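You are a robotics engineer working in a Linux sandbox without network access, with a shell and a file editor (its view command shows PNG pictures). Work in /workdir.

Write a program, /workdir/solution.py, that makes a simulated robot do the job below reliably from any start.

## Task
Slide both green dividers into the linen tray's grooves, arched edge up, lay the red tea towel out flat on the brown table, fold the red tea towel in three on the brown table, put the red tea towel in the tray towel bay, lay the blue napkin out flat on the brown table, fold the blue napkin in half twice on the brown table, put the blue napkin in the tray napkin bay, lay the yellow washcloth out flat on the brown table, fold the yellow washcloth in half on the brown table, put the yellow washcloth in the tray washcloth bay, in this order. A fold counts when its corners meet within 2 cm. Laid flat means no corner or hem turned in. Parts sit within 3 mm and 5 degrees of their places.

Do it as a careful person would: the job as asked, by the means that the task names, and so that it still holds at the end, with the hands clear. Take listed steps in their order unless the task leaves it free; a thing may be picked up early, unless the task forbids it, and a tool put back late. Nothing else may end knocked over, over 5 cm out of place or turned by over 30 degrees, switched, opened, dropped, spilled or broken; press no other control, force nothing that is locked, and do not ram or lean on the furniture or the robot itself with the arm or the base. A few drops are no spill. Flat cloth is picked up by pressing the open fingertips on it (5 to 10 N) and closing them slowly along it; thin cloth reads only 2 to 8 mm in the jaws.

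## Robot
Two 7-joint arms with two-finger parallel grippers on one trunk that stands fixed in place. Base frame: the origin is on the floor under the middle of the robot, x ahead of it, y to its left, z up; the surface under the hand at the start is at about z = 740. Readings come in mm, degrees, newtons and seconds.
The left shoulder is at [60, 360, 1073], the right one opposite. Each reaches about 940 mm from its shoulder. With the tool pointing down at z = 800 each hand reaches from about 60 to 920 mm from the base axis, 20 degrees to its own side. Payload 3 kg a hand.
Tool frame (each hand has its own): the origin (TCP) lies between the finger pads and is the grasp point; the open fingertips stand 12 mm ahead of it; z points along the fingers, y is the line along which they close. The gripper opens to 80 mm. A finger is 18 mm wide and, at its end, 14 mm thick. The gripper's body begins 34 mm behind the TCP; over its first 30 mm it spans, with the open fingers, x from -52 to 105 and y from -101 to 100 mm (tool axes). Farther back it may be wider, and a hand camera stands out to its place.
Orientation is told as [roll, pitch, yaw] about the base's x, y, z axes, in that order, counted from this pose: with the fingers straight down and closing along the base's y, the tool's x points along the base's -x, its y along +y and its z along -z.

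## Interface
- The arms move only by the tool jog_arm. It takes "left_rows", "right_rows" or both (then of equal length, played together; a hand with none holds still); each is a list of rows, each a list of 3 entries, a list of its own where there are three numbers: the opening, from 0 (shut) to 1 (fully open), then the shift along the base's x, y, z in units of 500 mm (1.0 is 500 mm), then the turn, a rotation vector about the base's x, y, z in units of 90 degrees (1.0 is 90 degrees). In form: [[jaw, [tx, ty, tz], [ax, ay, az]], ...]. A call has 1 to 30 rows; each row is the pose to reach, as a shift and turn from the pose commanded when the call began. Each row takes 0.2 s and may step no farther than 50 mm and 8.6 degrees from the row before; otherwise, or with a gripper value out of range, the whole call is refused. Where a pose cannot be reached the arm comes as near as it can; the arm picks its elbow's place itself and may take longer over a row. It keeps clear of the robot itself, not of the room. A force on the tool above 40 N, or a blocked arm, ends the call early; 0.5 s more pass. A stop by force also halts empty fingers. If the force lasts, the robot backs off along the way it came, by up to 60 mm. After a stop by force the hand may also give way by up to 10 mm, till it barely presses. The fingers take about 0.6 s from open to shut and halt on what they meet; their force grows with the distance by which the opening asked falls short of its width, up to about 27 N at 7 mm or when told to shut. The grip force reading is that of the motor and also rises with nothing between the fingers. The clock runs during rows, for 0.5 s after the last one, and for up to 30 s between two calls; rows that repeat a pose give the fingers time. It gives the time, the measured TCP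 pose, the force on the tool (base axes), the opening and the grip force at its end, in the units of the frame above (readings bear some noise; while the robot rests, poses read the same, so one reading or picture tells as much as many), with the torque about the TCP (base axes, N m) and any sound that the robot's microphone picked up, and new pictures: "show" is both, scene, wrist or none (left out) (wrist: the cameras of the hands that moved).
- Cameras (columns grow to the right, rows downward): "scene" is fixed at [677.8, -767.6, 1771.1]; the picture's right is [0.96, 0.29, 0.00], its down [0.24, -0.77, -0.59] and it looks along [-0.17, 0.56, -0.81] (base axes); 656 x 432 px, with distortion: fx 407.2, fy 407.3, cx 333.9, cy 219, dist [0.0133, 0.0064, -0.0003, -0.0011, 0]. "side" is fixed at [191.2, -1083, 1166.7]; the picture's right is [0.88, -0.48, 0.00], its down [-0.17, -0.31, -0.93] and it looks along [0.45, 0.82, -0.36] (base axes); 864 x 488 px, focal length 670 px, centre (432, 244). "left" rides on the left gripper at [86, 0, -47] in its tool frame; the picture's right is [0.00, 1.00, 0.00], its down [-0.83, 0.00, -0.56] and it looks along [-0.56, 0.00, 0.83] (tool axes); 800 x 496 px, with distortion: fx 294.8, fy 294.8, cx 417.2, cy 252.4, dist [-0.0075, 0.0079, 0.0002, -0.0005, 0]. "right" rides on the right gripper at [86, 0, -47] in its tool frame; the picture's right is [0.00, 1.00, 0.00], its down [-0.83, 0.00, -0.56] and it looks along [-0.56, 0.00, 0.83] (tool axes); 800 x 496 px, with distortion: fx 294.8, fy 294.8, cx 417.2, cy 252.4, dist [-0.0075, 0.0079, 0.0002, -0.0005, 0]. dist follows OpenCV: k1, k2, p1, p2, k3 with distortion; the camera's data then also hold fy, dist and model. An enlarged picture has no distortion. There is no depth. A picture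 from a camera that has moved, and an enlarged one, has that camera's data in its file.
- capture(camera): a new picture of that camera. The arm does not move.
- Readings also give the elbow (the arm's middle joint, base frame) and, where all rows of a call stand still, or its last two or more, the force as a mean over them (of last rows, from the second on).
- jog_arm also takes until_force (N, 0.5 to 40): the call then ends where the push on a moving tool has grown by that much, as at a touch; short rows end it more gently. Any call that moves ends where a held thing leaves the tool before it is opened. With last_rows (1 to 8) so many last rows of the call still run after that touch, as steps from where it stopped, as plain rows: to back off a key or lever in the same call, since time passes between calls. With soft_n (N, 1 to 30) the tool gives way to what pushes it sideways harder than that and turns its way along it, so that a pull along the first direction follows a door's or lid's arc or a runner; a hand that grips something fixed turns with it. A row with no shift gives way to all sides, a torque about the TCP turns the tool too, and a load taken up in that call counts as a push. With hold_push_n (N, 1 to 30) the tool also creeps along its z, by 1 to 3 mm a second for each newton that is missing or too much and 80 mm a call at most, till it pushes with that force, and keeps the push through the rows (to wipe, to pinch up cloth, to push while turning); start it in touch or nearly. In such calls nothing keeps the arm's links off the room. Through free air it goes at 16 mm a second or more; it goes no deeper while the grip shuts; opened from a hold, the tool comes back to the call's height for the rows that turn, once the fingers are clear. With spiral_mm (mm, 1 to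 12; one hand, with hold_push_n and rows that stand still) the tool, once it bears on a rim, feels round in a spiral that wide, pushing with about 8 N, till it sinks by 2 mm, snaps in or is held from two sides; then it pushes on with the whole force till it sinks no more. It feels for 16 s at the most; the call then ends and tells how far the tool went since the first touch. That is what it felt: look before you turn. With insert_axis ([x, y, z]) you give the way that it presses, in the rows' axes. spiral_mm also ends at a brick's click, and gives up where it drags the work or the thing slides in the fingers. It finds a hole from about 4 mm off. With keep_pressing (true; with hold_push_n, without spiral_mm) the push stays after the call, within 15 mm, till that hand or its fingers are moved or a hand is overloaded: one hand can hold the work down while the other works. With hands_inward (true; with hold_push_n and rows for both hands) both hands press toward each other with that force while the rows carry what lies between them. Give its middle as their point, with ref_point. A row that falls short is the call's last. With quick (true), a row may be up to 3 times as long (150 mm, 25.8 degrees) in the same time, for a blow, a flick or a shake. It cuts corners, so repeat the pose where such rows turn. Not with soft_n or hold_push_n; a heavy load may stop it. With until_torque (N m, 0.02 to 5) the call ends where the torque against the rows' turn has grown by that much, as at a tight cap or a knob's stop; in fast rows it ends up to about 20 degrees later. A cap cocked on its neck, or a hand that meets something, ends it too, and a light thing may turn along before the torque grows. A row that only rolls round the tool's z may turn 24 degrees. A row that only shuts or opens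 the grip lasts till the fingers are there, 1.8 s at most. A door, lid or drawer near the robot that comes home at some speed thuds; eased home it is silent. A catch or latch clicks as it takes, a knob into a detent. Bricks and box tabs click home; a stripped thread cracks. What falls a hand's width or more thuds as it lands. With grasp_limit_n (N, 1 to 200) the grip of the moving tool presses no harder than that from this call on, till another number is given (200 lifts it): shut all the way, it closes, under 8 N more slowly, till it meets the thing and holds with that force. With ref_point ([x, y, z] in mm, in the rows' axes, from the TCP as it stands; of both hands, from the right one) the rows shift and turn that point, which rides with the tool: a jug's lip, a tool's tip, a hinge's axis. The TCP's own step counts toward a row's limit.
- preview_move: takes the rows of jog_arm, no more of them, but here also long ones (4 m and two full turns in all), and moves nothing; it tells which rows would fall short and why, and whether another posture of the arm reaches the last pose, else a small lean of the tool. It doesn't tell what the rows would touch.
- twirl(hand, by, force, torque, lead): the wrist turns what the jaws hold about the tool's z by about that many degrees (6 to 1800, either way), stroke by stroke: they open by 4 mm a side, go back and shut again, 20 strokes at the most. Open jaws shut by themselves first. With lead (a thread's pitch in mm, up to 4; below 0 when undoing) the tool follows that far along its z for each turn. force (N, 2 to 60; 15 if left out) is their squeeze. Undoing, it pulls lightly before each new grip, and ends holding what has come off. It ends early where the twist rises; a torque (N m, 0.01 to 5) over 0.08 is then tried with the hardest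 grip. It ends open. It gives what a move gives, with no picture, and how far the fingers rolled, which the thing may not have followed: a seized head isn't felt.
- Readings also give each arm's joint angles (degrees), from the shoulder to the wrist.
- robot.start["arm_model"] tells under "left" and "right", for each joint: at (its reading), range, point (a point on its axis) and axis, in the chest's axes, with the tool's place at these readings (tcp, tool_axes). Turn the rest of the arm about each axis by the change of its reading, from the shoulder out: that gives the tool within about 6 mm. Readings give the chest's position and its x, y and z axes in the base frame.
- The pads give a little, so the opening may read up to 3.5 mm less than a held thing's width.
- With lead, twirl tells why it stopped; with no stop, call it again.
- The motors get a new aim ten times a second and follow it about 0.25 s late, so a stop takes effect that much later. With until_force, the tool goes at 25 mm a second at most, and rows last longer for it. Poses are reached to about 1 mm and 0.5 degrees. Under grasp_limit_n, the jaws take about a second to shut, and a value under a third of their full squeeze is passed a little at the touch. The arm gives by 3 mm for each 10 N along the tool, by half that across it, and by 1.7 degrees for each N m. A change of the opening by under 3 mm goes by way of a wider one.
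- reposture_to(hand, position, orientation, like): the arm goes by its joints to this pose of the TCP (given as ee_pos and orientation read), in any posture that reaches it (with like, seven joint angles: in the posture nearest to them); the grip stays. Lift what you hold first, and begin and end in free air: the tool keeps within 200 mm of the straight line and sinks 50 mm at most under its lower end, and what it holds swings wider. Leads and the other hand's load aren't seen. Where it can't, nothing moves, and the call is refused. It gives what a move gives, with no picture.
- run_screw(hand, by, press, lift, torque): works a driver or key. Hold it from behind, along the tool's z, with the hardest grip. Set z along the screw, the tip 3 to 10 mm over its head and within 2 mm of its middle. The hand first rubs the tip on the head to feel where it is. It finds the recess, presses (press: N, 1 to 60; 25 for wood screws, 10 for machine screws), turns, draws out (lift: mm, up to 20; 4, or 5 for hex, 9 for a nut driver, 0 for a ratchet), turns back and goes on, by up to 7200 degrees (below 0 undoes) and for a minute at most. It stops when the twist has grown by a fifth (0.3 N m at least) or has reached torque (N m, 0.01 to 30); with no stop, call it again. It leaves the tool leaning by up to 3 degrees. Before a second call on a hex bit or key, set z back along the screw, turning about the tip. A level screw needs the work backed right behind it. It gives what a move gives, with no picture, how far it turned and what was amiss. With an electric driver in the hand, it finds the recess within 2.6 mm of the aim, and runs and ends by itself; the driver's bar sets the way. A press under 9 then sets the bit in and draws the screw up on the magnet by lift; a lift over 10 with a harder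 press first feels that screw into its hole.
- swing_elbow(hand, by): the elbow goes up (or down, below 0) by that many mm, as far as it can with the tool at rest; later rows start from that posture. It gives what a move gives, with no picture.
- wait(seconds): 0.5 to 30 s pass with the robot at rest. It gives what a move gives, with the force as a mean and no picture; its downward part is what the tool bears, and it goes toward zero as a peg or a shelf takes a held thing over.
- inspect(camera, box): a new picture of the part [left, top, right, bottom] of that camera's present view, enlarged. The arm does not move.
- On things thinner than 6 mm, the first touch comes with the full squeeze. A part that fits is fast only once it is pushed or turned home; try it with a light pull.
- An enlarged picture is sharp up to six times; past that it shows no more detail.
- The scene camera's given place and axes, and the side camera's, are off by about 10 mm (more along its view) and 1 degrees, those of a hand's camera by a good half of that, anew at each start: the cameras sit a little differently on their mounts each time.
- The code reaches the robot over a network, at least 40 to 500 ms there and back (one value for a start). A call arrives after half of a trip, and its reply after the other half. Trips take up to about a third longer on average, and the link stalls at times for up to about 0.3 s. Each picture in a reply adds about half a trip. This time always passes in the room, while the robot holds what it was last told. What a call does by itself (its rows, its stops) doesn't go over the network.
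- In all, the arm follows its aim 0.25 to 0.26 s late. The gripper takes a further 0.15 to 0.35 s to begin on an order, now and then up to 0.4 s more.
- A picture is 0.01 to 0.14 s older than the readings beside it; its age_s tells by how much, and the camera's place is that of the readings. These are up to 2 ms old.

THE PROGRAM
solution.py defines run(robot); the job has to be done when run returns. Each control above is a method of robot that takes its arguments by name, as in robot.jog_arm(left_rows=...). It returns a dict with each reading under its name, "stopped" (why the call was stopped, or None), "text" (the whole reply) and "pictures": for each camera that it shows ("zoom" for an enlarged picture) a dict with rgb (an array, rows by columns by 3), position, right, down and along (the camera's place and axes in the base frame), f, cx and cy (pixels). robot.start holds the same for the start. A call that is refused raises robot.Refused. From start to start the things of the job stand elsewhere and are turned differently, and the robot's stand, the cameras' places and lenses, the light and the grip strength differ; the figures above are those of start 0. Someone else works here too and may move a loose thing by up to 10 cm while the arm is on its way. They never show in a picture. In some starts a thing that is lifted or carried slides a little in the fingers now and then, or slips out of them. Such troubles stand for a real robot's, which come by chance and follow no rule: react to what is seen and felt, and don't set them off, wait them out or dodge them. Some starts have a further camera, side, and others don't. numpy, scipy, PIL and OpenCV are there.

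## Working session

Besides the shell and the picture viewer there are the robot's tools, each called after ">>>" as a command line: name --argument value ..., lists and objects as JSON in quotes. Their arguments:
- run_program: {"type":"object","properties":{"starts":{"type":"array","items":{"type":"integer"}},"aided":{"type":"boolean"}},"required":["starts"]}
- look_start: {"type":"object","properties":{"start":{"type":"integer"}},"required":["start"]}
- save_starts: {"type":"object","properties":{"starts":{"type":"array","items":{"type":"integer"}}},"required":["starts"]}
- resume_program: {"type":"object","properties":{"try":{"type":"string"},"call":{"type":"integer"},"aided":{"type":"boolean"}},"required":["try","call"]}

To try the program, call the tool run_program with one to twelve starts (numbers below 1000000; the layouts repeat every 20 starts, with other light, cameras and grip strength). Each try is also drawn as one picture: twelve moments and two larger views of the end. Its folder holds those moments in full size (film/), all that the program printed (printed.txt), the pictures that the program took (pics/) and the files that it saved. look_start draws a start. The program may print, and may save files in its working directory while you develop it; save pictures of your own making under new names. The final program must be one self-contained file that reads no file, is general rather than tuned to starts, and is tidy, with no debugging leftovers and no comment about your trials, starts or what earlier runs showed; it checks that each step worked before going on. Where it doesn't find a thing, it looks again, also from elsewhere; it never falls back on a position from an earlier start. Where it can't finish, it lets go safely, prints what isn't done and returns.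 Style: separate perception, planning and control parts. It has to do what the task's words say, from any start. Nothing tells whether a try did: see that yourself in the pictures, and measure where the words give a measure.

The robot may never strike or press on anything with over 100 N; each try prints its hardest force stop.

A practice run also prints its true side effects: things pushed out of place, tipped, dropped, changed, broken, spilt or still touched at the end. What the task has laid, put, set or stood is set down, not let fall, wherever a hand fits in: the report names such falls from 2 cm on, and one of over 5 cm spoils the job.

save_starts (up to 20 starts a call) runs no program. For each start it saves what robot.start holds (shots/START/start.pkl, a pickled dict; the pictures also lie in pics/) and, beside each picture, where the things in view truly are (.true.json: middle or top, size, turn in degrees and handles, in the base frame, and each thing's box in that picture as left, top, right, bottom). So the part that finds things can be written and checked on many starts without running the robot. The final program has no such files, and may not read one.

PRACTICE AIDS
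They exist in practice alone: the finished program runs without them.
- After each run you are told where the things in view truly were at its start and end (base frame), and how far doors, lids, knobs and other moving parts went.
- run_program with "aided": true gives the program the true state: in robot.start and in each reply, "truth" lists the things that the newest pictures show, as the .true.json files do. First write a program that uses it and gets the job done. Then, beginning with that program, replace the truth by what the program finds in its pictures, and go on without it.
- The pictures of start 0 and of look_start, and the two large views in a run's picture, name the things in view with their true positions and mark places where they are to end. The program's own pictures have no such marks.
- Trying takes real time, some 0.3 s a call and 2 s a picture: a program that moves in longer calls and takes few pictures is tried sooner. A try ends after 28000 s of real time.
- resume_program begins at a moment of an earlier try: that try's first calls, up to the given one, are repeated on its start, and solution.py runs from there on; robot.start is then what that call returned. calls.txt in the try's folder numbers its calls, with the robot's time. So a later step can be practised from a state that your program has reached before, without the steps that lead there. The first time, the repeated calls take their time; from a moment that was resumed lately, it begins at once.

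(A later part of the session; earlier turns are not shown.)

View /workdir/v/m_scene0.png

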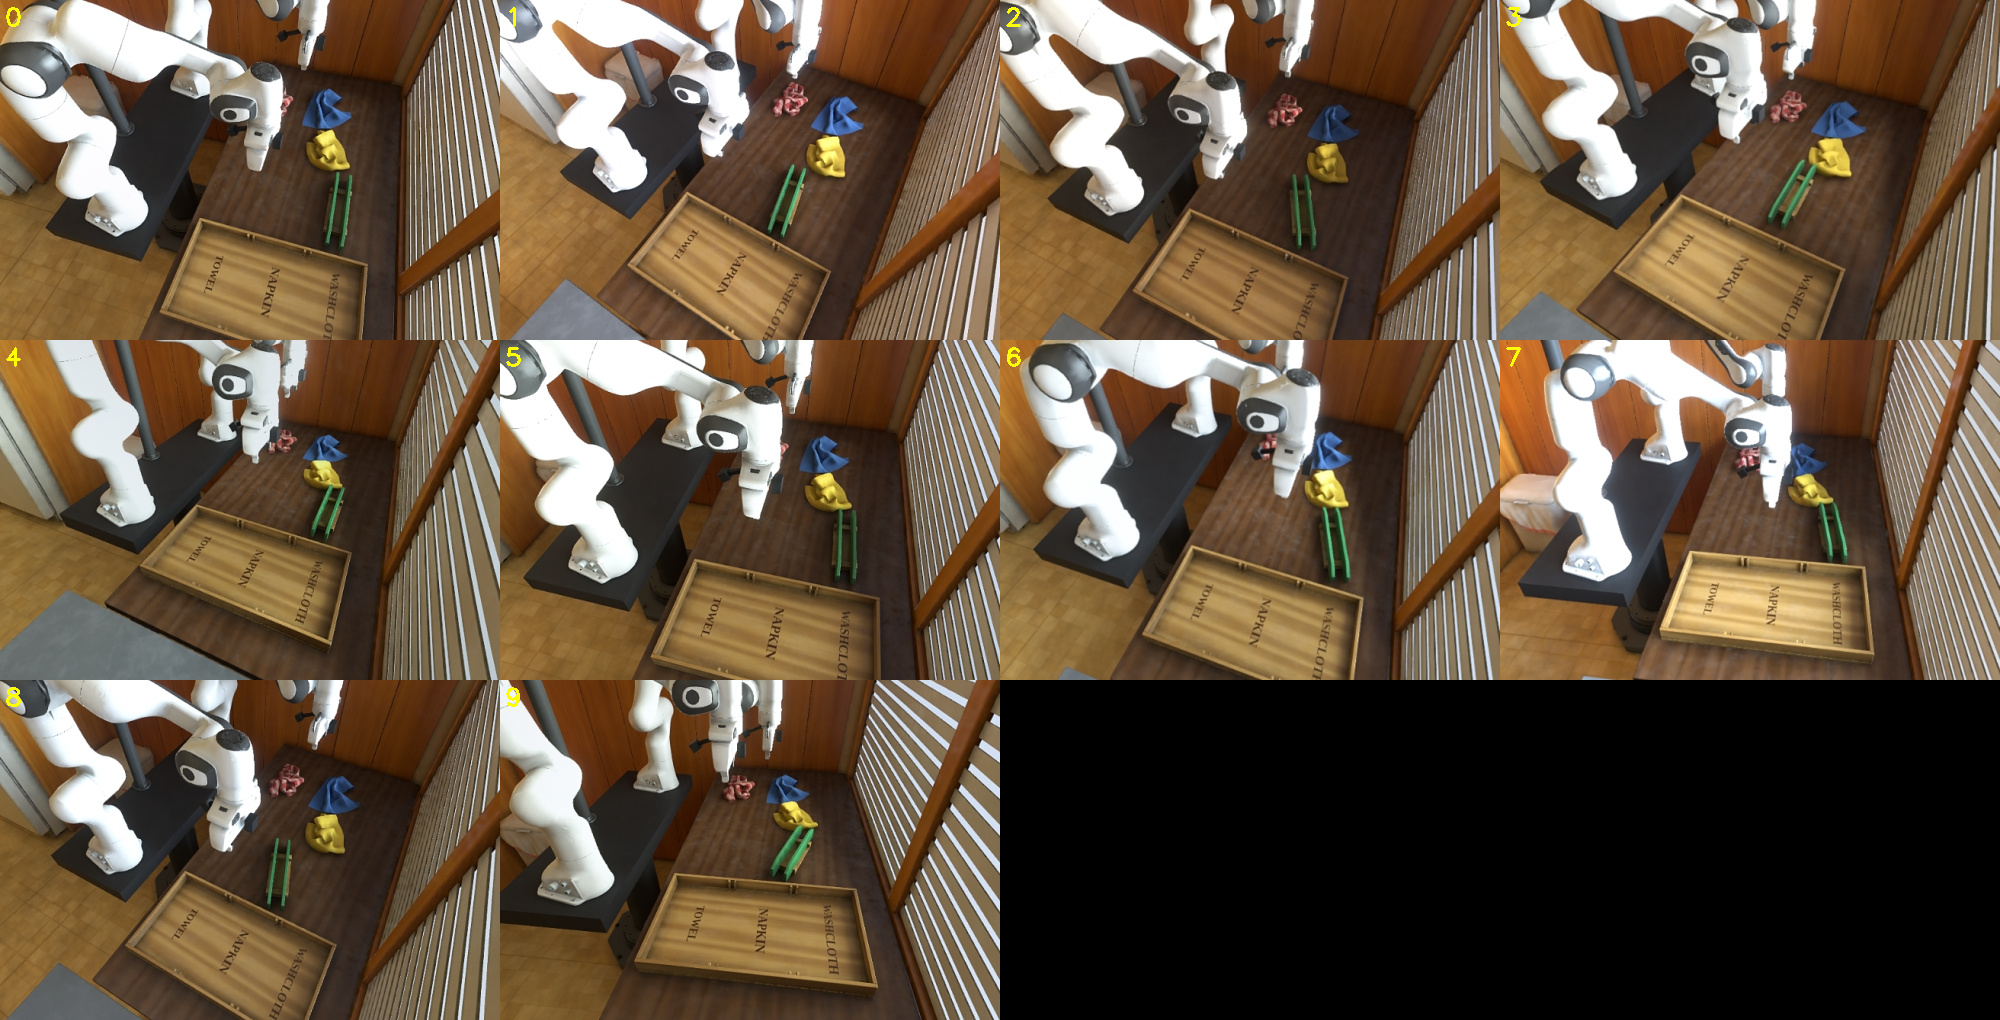

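View /workdir/v/m_scene1.png

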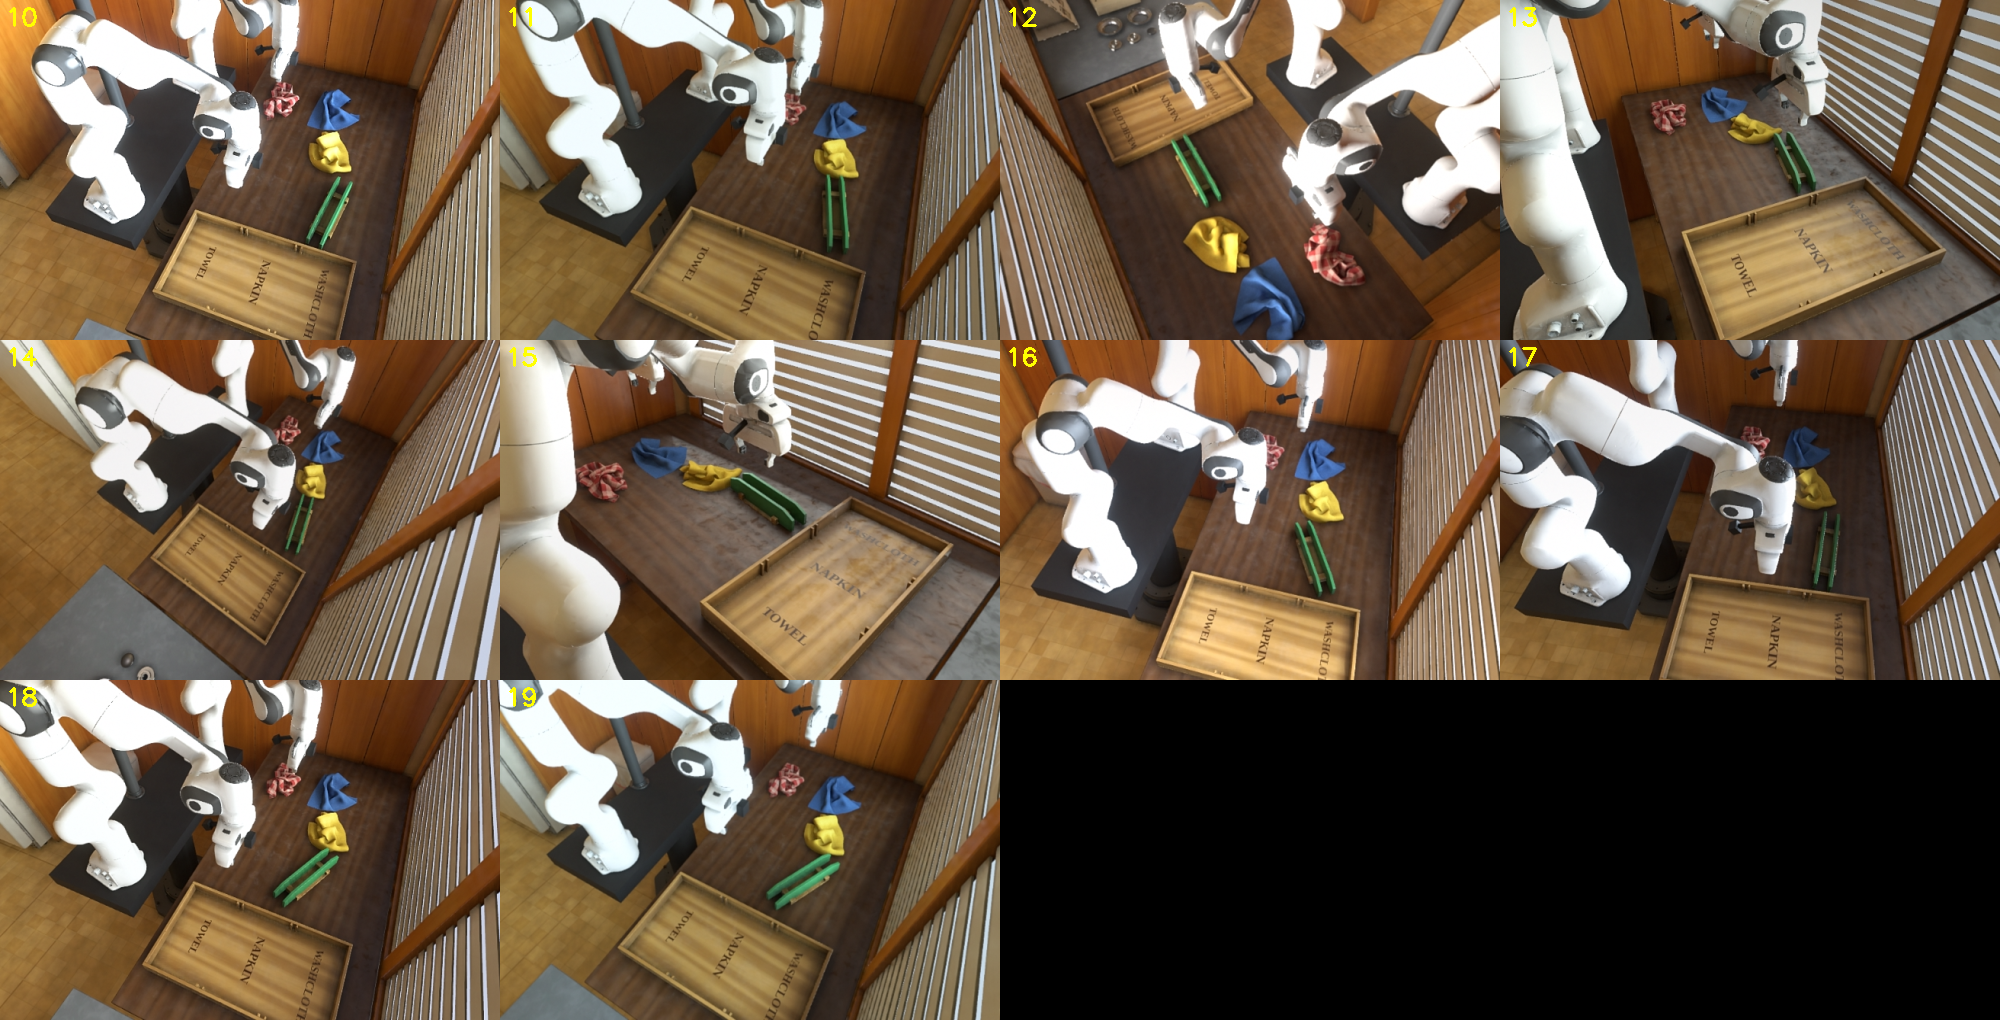

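```bash
cd /workdir; cat > dev/lib0.py <<'E'
import math, time, pickle
import numpy as np, cv2
from scipy.spatial.transform import Rotation as Rot

R_DOWN = np.diag([-1.0, 1.0, -1.0])
def V(*a): return np.array(a, float)
def tool(yaw=0.0, pitch=0.0, roll=0.0):
    return Rot.from_euler('xyz', [roll, pitch, yaw], degrees=True).as_matrix() @ R_DOWN

class Bot:
    def __init__(s, robot):
        s.r = robot; s.last = robot.start; s.jaw = {h: min(1,max(0,robot.start[h+'_gripper_width']/80)) for h in ('left','right')}
        for h in s.jaw:
            if s.jaw[h]<0.2: s.jaw[h]=0
        s.n=0; s.t0=time.time()
    def pos(s,h): return np.array(s.last[h+'_ee_pos'],float)
    def rot(s,h):
        r,p,y = s.last[h+'_orientation']; return tool(y,p,r)
    def log(s,tag=''):
        l=s.last
        print(f"[{s.n}] {tag} t={l['t']:.1f} real={time.time()-s.t0:.0f} stop={l['stopped']}",*[f"{h[0]}:{l[h+'_ee_pos']} {l[h+'_orientation']} F{l[h+'_contact_force']} w{l[h+'_gripper_width']} g{l[h+'_finger_force']}" for h in ('left','right')],flush=True)
    def call(s,name,**kw):
        r=getattr(s.r,name)(**kw); s.n+=1
        if 'left_ee_pos' in r: s.last=r
        return r
    def move(s, paths, step=45, astep=8, hold=0, tag='', **kw):
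        """paths: hand -> list of (p,R,jaw); None keeps"""
        hs=list(paths); cur={h:(s.pos(h),s.rot(h),s.jaw[h]) for h in hs}
        seq={h:[] for h in hs}; base=dict(cur)
        for i in range(len(paths[hs[0]])):
            nxt={}; n=1
            for h in hs:
                p,R,j=paths[h][i]; c=cur[h]
                p=c[0] if p is None else np.array(p,float); R=c[1] if R is None else R; j=c[2] if j is None else j
                nxt[h]=(p,R,j)
                n=max(n,math.ceil(np.linalg.norm(p-c[0])/step),math.ceil(np.degrees(Rot.from_matrix(R@c[1].T).magnitude())/astep))
            for h in hs:
                c=cur[h]; p,R,j=nxt[h]; rv=Rot.from_matrix(R@c[1].T).as_rotvec()
                for k in range(1,n+1):
                    a=k/n; seq[h].append((c[0]+a*(p-c[0]),Rot.from_rotvec(a*rv).as_matrix()@c[1],j))
            cur=nxt
        for h in hs: seq[h]+= [seq[h][-1]]*hold
        N=len(seq[hs[0]])
        for a in range(0,N,30):
            rows={}
            for h in hs:
                b=base[h]
                rows[h+'_rows']=[[float(j),((p-b[0])/500).tolist(),(Rot.from_matrix(R@b[1].T).as_rotvec()/(np.pi/2)).tolist()] for p,R,j in seq[h][a:a+30]]
                base[h]=seq[h][min(N,a+30)-1]; s.jaw[h]=base[h][2]
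            k=dict(kw)
            if a+30<N: k.pop('show',None)
            r=s.call('jog_arm',**rows,**k)
            if r['stopped']: break
        s.log(tag)
        return r
    def go(s,h,p=None,R=None,j=None,**kw): return s.move({h:[(p,R,j)]},**kw)
    def rows(s,h,rows,tag='',**kw):
        r=s.call('jog_arm',**{h+'_rows':rows},**kw); s.jaw[h]=rows[-1][0]; s.log(tag); return r
def cloth_truth(r):
    for t in r.get('truth') or []:
        if 'corners' in t: print('    T',t['name'],t['centre'],t['corners'],t['top_z'])
E
cat > dev/e1.py <<'E'
def run(robot):
    b=Bot(robot)
    r=b.move({'left':[(V(500,340,1000),tool(0,34),1)],'right':[(V(560,-400,1000),tool(0,34),1)]},show='wrist',tag='look'); print(r['text']); 
    r=b.move({'left':[(V(720,250,1000),tool(0,34),1)],'right':[(V(560,-340,880),tool(0,0),1)]},show='wrist',tag='look2')
    r=b.call('inspect',camera='right',box=[300,0,500,124]); print(r['text']); print({k:v for k,v in r['pictures']['zoom'].items() if k!='rgb'},r['pictures']['zoom']['rgb'].shape)
    b.log('insp')
    b.move({'left':[(V(500,270,900),tool(0),0.6)],'right':[(V(500,-300,1100),tool(0,0),1)]})
    b.go('left',V(485,268,770))
    r=b.go('left',V(485,268,735),until_force=6,step=10,tag='down'); print(r['text'])
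    rows=[[0.6*(1-(k+1)/8),[0,0,0],[0,0,0]] for k in range(8)]+[[0,[0,0,0],[0,0,0]]]*2
    r=b.rows('left',rows,hold_push_n=7,tag='pinch',show='wrist'); print(r['text'])
    r=b.go('left',V(470,150,1350),step=30,tag='lift',show='scene'); cloth_truth(r)
    r=b.call('capture',camera='side'); cloth_truth(r); b.log('side')
    r=b.call('wait',seconds=2); b.log('wait')
    r=b.call('capture',camera='side'); cloth_truth(r); b.log('side')
E
cat dev/lib0.py dev/e1.py > solution.py
```

```text
(no output)
```

>>> run_program --starts '[0]' --aided true

```text
start 0: the program ran to its end; ended at 21 s after 11 calls; force stops 0; side effects: guest towel is still touched; picture: runs/002_start0/film.png
truly, at the start (base frame, mm): tray divider middle [779.0, -143.0, 771.0], turned 1.0 degrees; tray divider middle [827.0, -142.0, 771.0], turned 1.0 degrees; red tea towel middle [449.0, 341.0, 761.0]; brown table top [655.0, -60.0, 740.0], turned 90.0 degrees; tray towel bay top [434.0, -480.0, 748.0], turned 90.0 degrees; blue napkin middle [675.0, 374.0, 756.0]; tray napkin bay top [625.0, -480.0, 748.0], turned 90.0 degrees; yellow washcloth middle [716.0, 123.0, 758.0]; tray washcloth bay top [817.0, -480.0, 748.0], turned 90.0 degrees; slotted rest middle [803.0, -142.0, 750.0], turned -89.0 degrees; linen tray middle [625.0, -480.0, 762.0], turned 0.0 degrees
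truly, at the end (base frame, mm): tray divider middle [779.0, -143.0, 771.0], turned 1.0 degrees; tray divider middle [827.0, -142.0, 771.0], turned 1.0 degrees; red tea towel middle [453.0, 160.0, 1207.0]; brown table top [655.0, -60.0, 740.0], turned 90.0 degrees; tray towel bay top [434.0, -480.0, 748.0], turned 90.0 degrees; blue napkin middle [675.0, 374.0, 756.0]; tray napkin bay top [625.0, -480.0, 748.0], turned 90.0 degrees; yellow washcloth middle [716.0, 123.0, 758.0]; tray washcloth bay top [817.0, -480.0, 748.0], turned 90.0 degrees; linen tray middle [625.0, -480.0, 762.0], turned 0.0 degrees
[499.6, -302.7, 1098.8]
right_orientation: [-0.1, 0.0, -0.2]
right_contact_force: [-0.1, -0.1, -0.3]
right_mean force: [0.15, -0.02, 0.03]
right_ft_torque: [-0.01, -0.01, -0.01]
right_gripper_width: 80.0
right_finger_force: 0.1
right_joint angles: [8.4, -19.2, -0.9, 135.0, -0.4, 64.2, 8.0]
right_elbow: [31.5, -365.9, 1400.5]
left joints allow a turn about the tool's z of: [270.0, -150.0]
chest position: [-0.2, 0.1, 1072.9]
chest axes: [[1.0, 0.0, 0.0001], [0.0, 1.0, 0.0], [-0.0001, 0.0, 1.0]]
[8] lift t=18.3 real=55 stop=None l:[470.6, 151.0, 1346.2] [0.0, 0.0, 0.0] F[0.8, 0.7, -0.8] w2.0 g26.9 r:[499.8, -302.5, 1098.7] [-0.1, 0.0, -0.2] F[-0.2, 0.3, 0.2] w80.0 g0.0
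    T red tea towel [452.0, 158.0, 1206.0] [[379.0, 191.0, 1207.0], [416.0, 100.0, 1073.0], [508.0, 128.0, 1096.0], [524.0, 185.0, 1167.0]] 1343.0
    T blue napkin [675.0, 374.0, 756.0] [[594.0, 247.0, 741.0], [720.0, 255.0, 745.0], [741.0, 446.0, 750.0], [629.0, 450.0, 770.0]] 791.0
    T yellow washcloth [716.0, 123.0, 758.0] [[634.0, 149.0, 743.0], [679.0, 44.0, 743.0], [822.0, 59.0, 756.0], [725.0, 230.0, 763.0]] 796.0
    T red tea towel [453.0, 158.0, 1207.0] [[376.0, 176.0, 1216.0], [416.0, 102.0, 1073.0], [534.0, 173.0, 1176.0], [527.0, 185.0, 1170.0]] 1344.0
    T blue napkin [675.0, 374.0, 756.0] [[594.0, 247.0, 741.0], [720.0, 255.0, 745.0], [741.0, 446.0, 750.0], [629.0, 450.0, 770.0]] 791.0
    T yellow washcloth [716.0, 123.0, 758.0] [[634.0, 149.0, 743.0], [679.0, 44.0, 743.0], [822.0, 59.0, 756.0], [725.0, 230.0, 763.0]] 796.0
[9] side t=18.3 real=56 stop=None l:[470.6, 151.0, 1346.2] [0.0, 0.0, 0.0] F[0.8, 0.7, -0.8] w2.0 g26.9 r:[499.8, -302.5, 1098.7] [-0.1, 0.0, -0.2] F[-0.2, 0.3, 0.2] w80.0 g0.0
[10] wait t=21.2 real=61 stop=None l:[470.3, 151.1, 1346.7] [-0.1, -0.1, 0.0] F[-0.2, -0.5, -0.3] w2.0 g26.7 r:[499.7, -302.7, 1098.7] [-0.1, 0.0, -0.2] F[1.2, -0.3, 1.0] w80.0 g0.2
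    T red tea towel [453.0, 160.0, 1207.0] [[380.0, 189.0, 1206.0], [418.0, 103.0, 1072.0], [528.0, 163.0, 1176.0], [502.0, 198.0, 1154.0]] 1344.0
    T blue napkin [675.0, 374.0, 756.0] [[594.0, 247.0, 741.0], [720.0, 255.0, 745.0], [741.0, 446.0, 750.0], [629.0, 450.0, 770.0]] 791.0
    T yellow washcloth [716.0, 123.0, 758.0] [[634.0, 149.0, 743.0], [679.0, 44.0, 743.0], [822.0, 59.0, 756.0], [725.0, 230.0, 763.0]] 796.0
[11] side t=21.2 real=62 stop=None l:[470.3, 151.1, 1346.7] [-0.1, -0.1, 0.0] F[-0.2, -0.5, -0.3] w2.0 g26.7 r:[499.7, -302.7, 1098.7] [-0.1, 0.0, -0.2] F[1.2, -0.3, 1.0] w80.0 g0.2
```

```bash
cd /workdir; ls runs runs/002_start0 runs/002_start0/*/; cat runs/002_start0/calls.txt | cut -c1-200; grep -v "^left_\|^right_\|^chest" runs/002_start0/printed.txt | cut -c1-300
```

```text
runs:
002_start0

runs/002_start0:
calls.txt
film
film.png
pics
printed.txt
solution.py

runs/002_start0/film/:
00_0s.png
01_0s.png
02_5s.png
03_5s.png
04_5s.png
05_10s.png
06_10s.png
07_18s.png
08_18s.png
09_18s.png
10_21s.png
11_21s.png

runs/002_start0/pics/:
000_left.json
000_left.png
000_right.json
000_right.png
000_scene.json
000_scene.png
000_side.json
000_side.png
001_left.json
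001_left.png
001_right.json
001_right.png
002_left.json
002_left.png
002_right.json
002_right.png
003_zoom.json
003_zoom.png
009_left.json
009_left.png
010_scene.json
010_scene.png
011_side.json
011_side.png
013_side.json
013_side.png
1 1.8 s jog_arm
2 4.7 s jog_arm
3 5.0 s inspect
4 7.7 s jog_arm
5 8.9 s jog_arm
6 10.4 s jog_arm
7 13.4 s jog_arm
8 18.3 s jog_arm
9 18.5 s capture
10 21.2 s wait
11 21.3 s capture
[1] look t=1.8 real=5 stop=None l:[503.8, 340.4, 1002.3] [-0.2, 34.0, -0.1] F[0.8, 1.1, -0.1] w79.8 g0.1 r:[559.5, -402.4, 997.5] [0.3, 33.9, 0.3] F[0.6, 0.1, -0.9] w80.0 g0.1
t: 1.8
left joints allow a turn about the tool's z of: [210.0, -110.0]
right joints allow a turn about the tool's z of: [130.0, -210.0]
[2] look2 t=4.7 real=13 stop=None l:[714.7, 249.3, 993.4] [0.2, 34.0, 0.1] F[0.3, -0.6, -0.1] w79.8 g0.0 r:[560.0, -337.7, 883.1] [-0.1, 0.2, -0.2] F[0.1, 0.1, 0.0] w80.0 g0.0
3.99 times; it has an f, cx and cy of its own
{'position': array([ 474.5, -336.5,  930.4]), 'right': array([ 3.1e-03,  1.0e+00, -5.0e-04]), 'down': array([ 0.8293, -0.0023,  0.5588]), 'along': array([ 0.5588, -0.0021, -0.8293]), 'f': 1177.1, 'cx': 468.3, 'cy': 1010.9, 'age_s': 0.032} (499, 800, 3)
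[3] insp t=4.7 real=14 stop=None l:[714.7, 249.3, 993.4] [0.2, 34.0, 0.1] F[0.3, -0.6, -0.1] w79.8 g0.0 r:[560.0, -337.7, 883.1] [-0.1, 0.2, -0.2] F[0.1, 0.1, 0.0] w80.0 g0.0
[4]  t=7.7 real=19 stop=None l:[495.7, 270.1, 901.8] [-0.2, -0.2, 0.1] F[0.5, 0.0, -1.2] w47.7 g0.1 r:[498.9, -303.2, 1099.1] [-0.1, -0.1, -0.2] F[-0.6, 0.4, -0.2] w80.0 g0.1
[5]  t=8.9 real=22 stop=None l:[486.9, 270.9, 767.4] [-0.2, 0.1, 0.1] F[-0.4, 0.5, 0.8] w47.7 g0.0 r:[499.3, -303.1, 1099.2] [-0.1, 0.0, -0.2] F[0.1, -0.3, 0.4] w80.0 g0.1
[6] down t=10.4 real=27 stop=stopped in row 3 (left hand): the force on the tool changed by as much as was asked; the commanded pose now lies on the row's line, as far along as the tool got l:[487.3, 268.7, 759.2] [0.0, 0.1, 0.1] F[-0.6, -0.4, 1.9] w48.1 g0.6 r:[499.4, -302.7, 1099.0] [-0.1, 0.0, -0
t: 10.4
left joints allow a turn about the tool's z of: [270.0, -150.0]
stopped in row 3 (left hand): the force on the tool changed by as much as was asked; the commanded pose now lies on the row's line, as far along as the tool got
[7] pinch t=13.4 real=38 stop=None l:[487.8, 268.5, 758.6] [0.2, 0.2, -0.1] F[0.0, 2.0, 7.3] w1.8 g26.9 r:[499.6, -302.7, 1098.8] [-0.1, 0.0, -0.2] F[-0.1, -0.1, -0.3] w80.0 g0.1
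t: 13.4
left joints allow a turn about the tool's z of: [270.0, -150.0]
[8] lift t=18.3 real=55 stop=None l:[470.6, 151.0, 1346.2] [0.0, 0.0, 0.0] F[0.8, 0.7, -0.8] w2.0 g26.9 r:[499.8, -302.5, 1098.7] [-0.1, 0.0, -0.2] F[-0.2, 0.3, 0.2] w80.0 g0.0
    T red tea towel [452.0, 158.0, 1206.0] [[379.0, 191.0, 1207.0], [416.0, 100.0, 1073.0], [508.0, 128.0, 1096.0], [524.0, 185.0, 1167.0]] 1343.0
    T blue napkin [675.0, 374.0, 756.0] [[594.0, 247.0, 741.0], [720.0, 255.0, 745.0], [741.0, 446.0, 750.0], [629.0, 450.0, 770.0]] 791.0
    T yellow washcloth [716.0, 123.0, 758.0] [[634.0, 149.0, 743.0], [679.0, 44.0, 743.0], [822.0, 59.0, 756.0], [725.0, 230.0, 763.0]] 796.0
    T red tea towel [453.0, 158.0, 1207.0] [[376.0, 176.0, 1216.0], [416.0, 102.0, 1073.0], [534.0, 173.0, 1176.0], [527.0, 185.0, 1170.0]] 1344.0
    T blue napkin [675.0, 374.0, 756.0] [[594.0, 247.0, 741.0], [720.0, 255.0, 745.0], [741.0, 446.0, 750.0], [629.0, 450.0, 770.0]] 791.0
    T yellow washcloth [716.0, 123.0, 758.0] [[634.0, 149.0, 743.0], [679.0, 44.0, 743.0], [822.0, 59.0, 756.0], [725.0, 230.0, 763.0]] 796.0
[9] side t=18.3 real=56 stop=None l:[470.6, 151.0, 1346.2] [0.0, 0.0, 0.0] F[0.8, 0.7, -0.8] w2.0 g26.9 r:[499.8, -302.5, 1098.7] [-0.1, 0.0, -0.2] F[-0.2, 0.3, 0.2] w80.0 g0.0
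[10] wait t=21.2 real=61 stop=None l:[470.3, 151.1, 1346.7] [-0.1, -0.1, 0.0] F[-0.2, -0.5, -0.3] w2.0 g26.7 r:[499.7, -302.7, 1098.7] [-0.1, 0.0, -0.2] F[1.2, -0.3, 1.0] w80.0 g0.2
    T red tea towel [453.0, 160.0, 1207.0] [[380.0, 189.0, 1206.0], [418.0, 103.0, 1072.0], [528.0, 163.0, 1176.0], [502.0, 198.0, 1154.0]] 1344.0
    T blue napkin [675.0, 374.0, 756.0] [[594.0, 247.0, 741.0], [720.0, 255.0, 745.0], [741.0, 446.0, 750.0], [629.0, 450.0, 770.0]] 791.0
    T yellow washcloth [716.0, 123.0, 758.0] [[634.0, 149.0, 743.0], [679.0, 44.0, 743.0], [822.0, 59.0, 756.0], [725.0, 230.0, 763.0]] 796.0
[11] side t=21.2 real=62 stop=None l:[470.3, 151.1, 1346.7] [-0.1, -0.1, 0.0] F[-0.2, -0.5, -0.3] w2.0 g26.7 r:[499.7, -302.7, 1098.7] [-0.1, 0.0, -0.2] F[1.2, -0.3, 1.0] w80.0 g0.2
```

View /workdir/runs/002_start0/film.png

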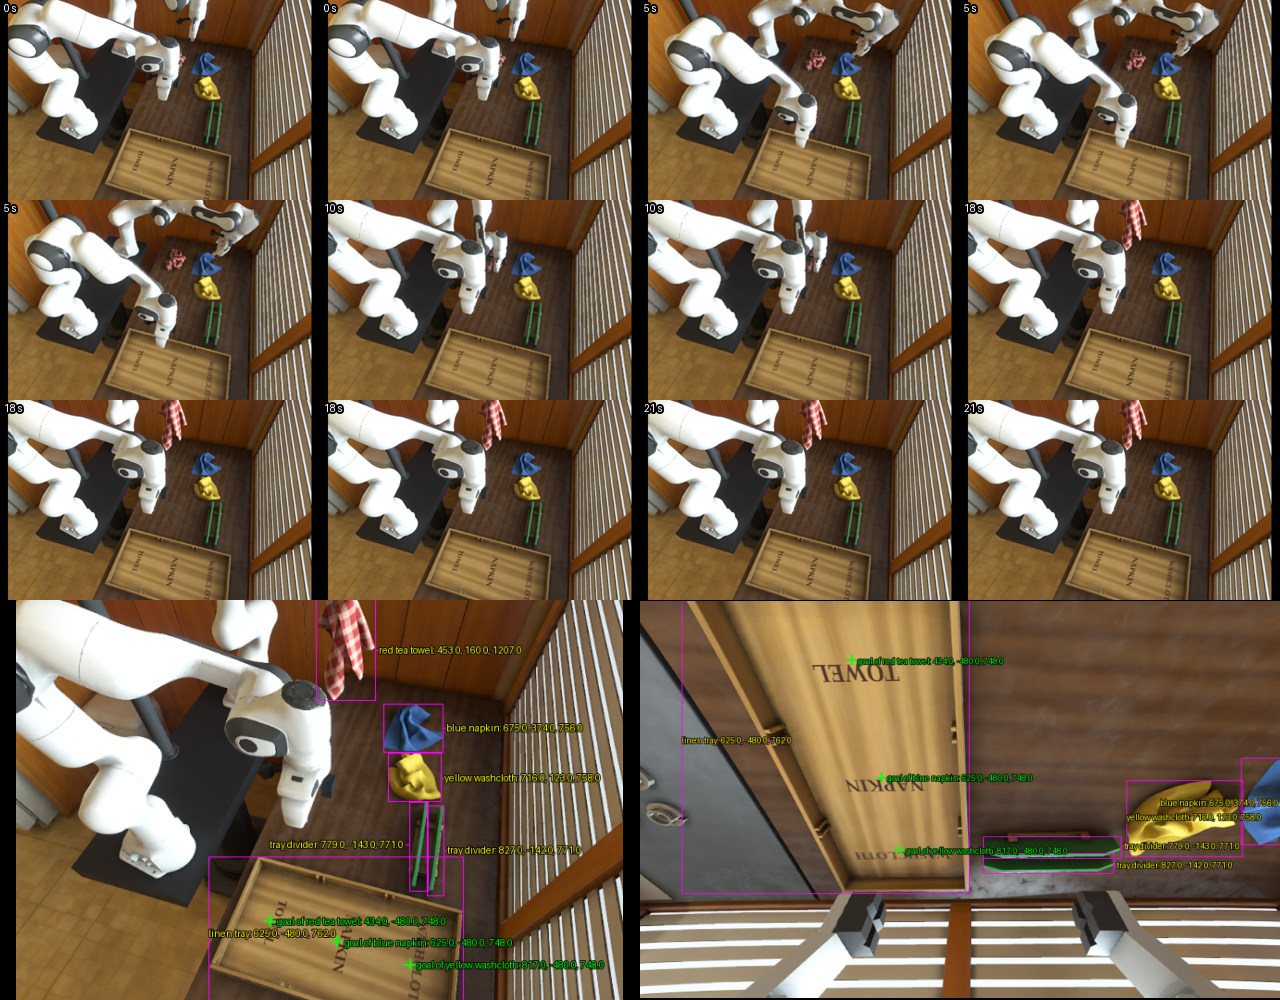

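View /workdir/runs/002_start0/pics/001_left.png

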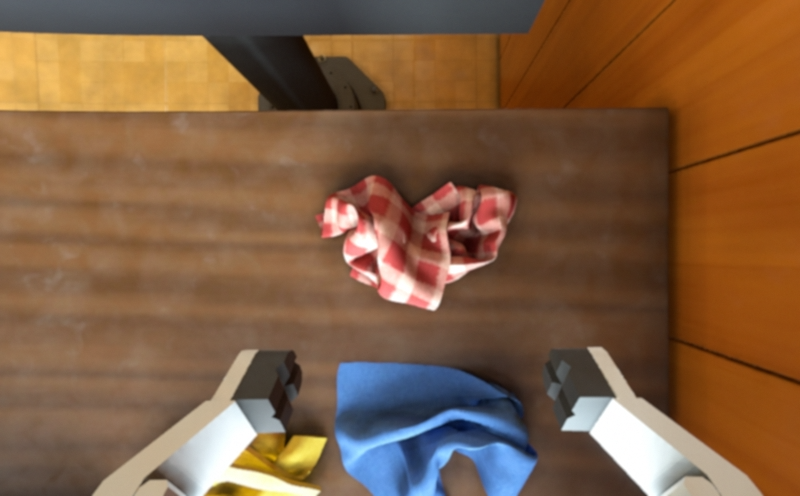

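View /workdir/runs/002_start0/pics/001_right.png

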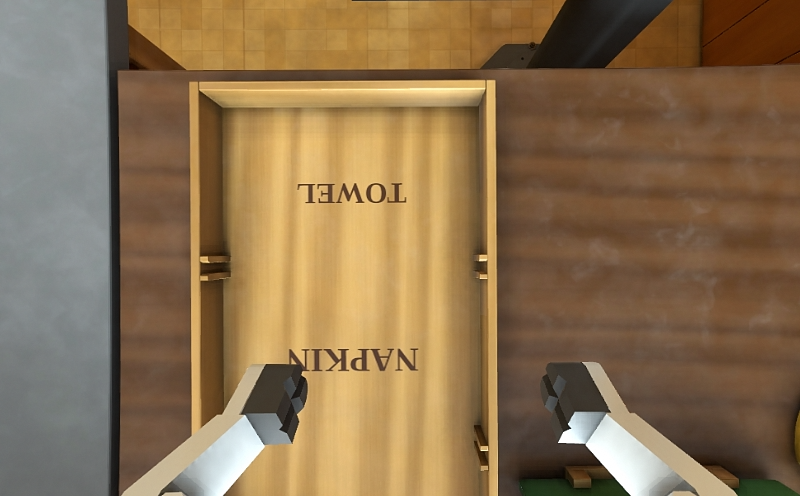

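View /workdir/runs/002_start0/pics/003_zoom.png

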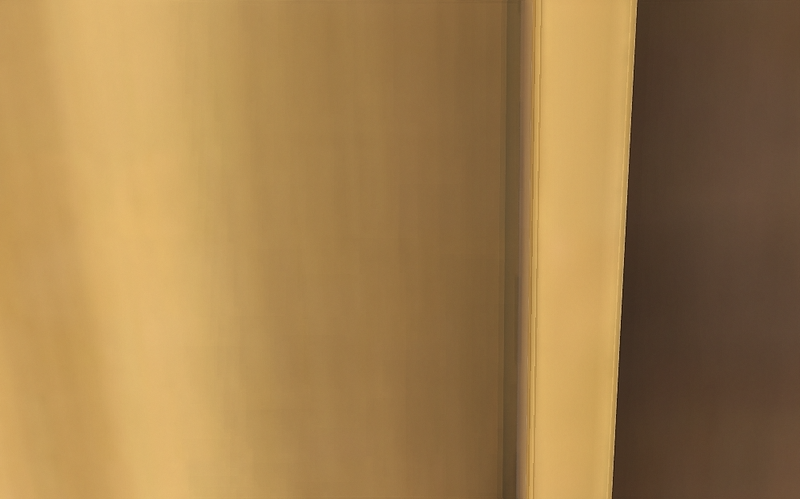

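View /workdir/runs/002_start0/pics/009_left.png

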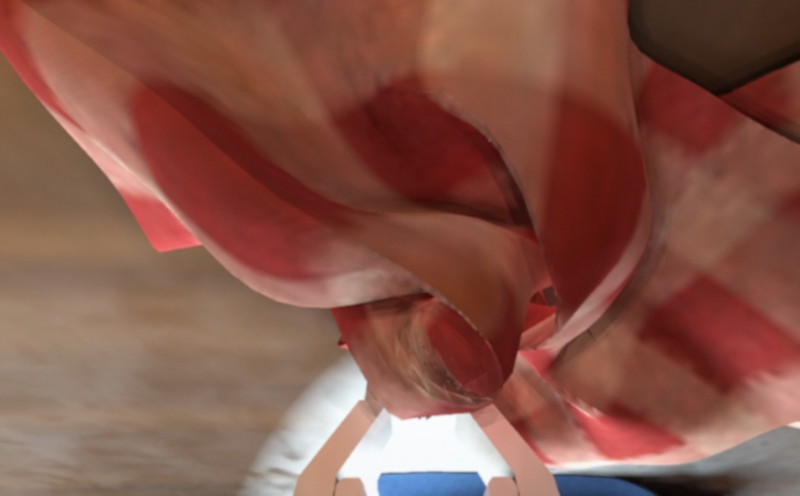

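View /workdir/runs/002_start0/pics/002_left.png

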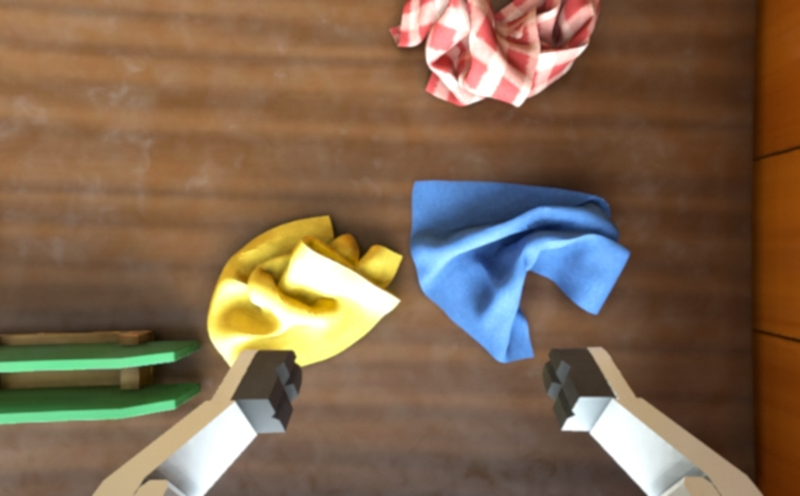

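```bash
cd /workdir; cat > dev/e2.py <<'E'
def aim(target, height, yaw, pitch):
    R=tool(yaw,pitch); d=R@V(-0.5592,0,0.829)
    cam=np.array(target)-d*height/-d[2]
    return cam-R@V(86,0,-47),R
def run(robot):
    b=Bot(robot); data=[]
    TL=V(540,250,740); TR=V(600,-430,740)
    for (h,yaw,pitch) in [(450,0,34),(330,-50,34),(330,-40,5),(330,40,5),(330,50,34),(300,0,55)]:
        pl,Rl=aim(TL,h,-yaw,pitch); pr,Rr=aim(TR,h,yaw,pitch)
        r=b.move({'left':[(pl,Rl,1)],'right':[(pr,Rr,1)]},hold=3,show='wrist',tag='cal')
        print(r['left_elbow'],r['right_elbow'])
        data.append({k:v for k,v in r.items()})
    pickle.dump(data,open('cal.pkl','wb'))
    T={t['name']:t for d in data for t in d.get('truth',[])}
    c=np.array(T['tray napkin bay']['top'])
    p,R=aim(c+V(-97,0,30),220,0,34)
    r=b.move({'left':[(c+V(-180,550,40),tool(),1)],'right':[(p,R,1)]},hold=3,show='wrist')
    for box in ([150,210,283,293],[550,210,683,293]):
        b.call('inspect',camera='right',box=box)
    r=b.go('left',b.pos('left')-V(0,0,50),until_force=5,step=10,tag='touch open')
    r=b.rows('left',[[1,[0,0,0],[0,0,0]]]*5,hold_push_n=7,tag='push')
    r=b.go('left',b.pos('left')+V(0,0,10),j=0,hold=4)
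    r=b.go('left',b.pos('left')-V(0,0,20),until_force=5,step=10,tag='touch shut')
    r=b.rows('left',[[0,[0,0,0],[0,0,0]]]*5,hold_push_n=7,tag='push')
    r=b.go('left',b.pos('left')+V(0,0,100))
E
cat dev/lib0.py dev/e2.py > solution.py
```

```text
(no output)
```

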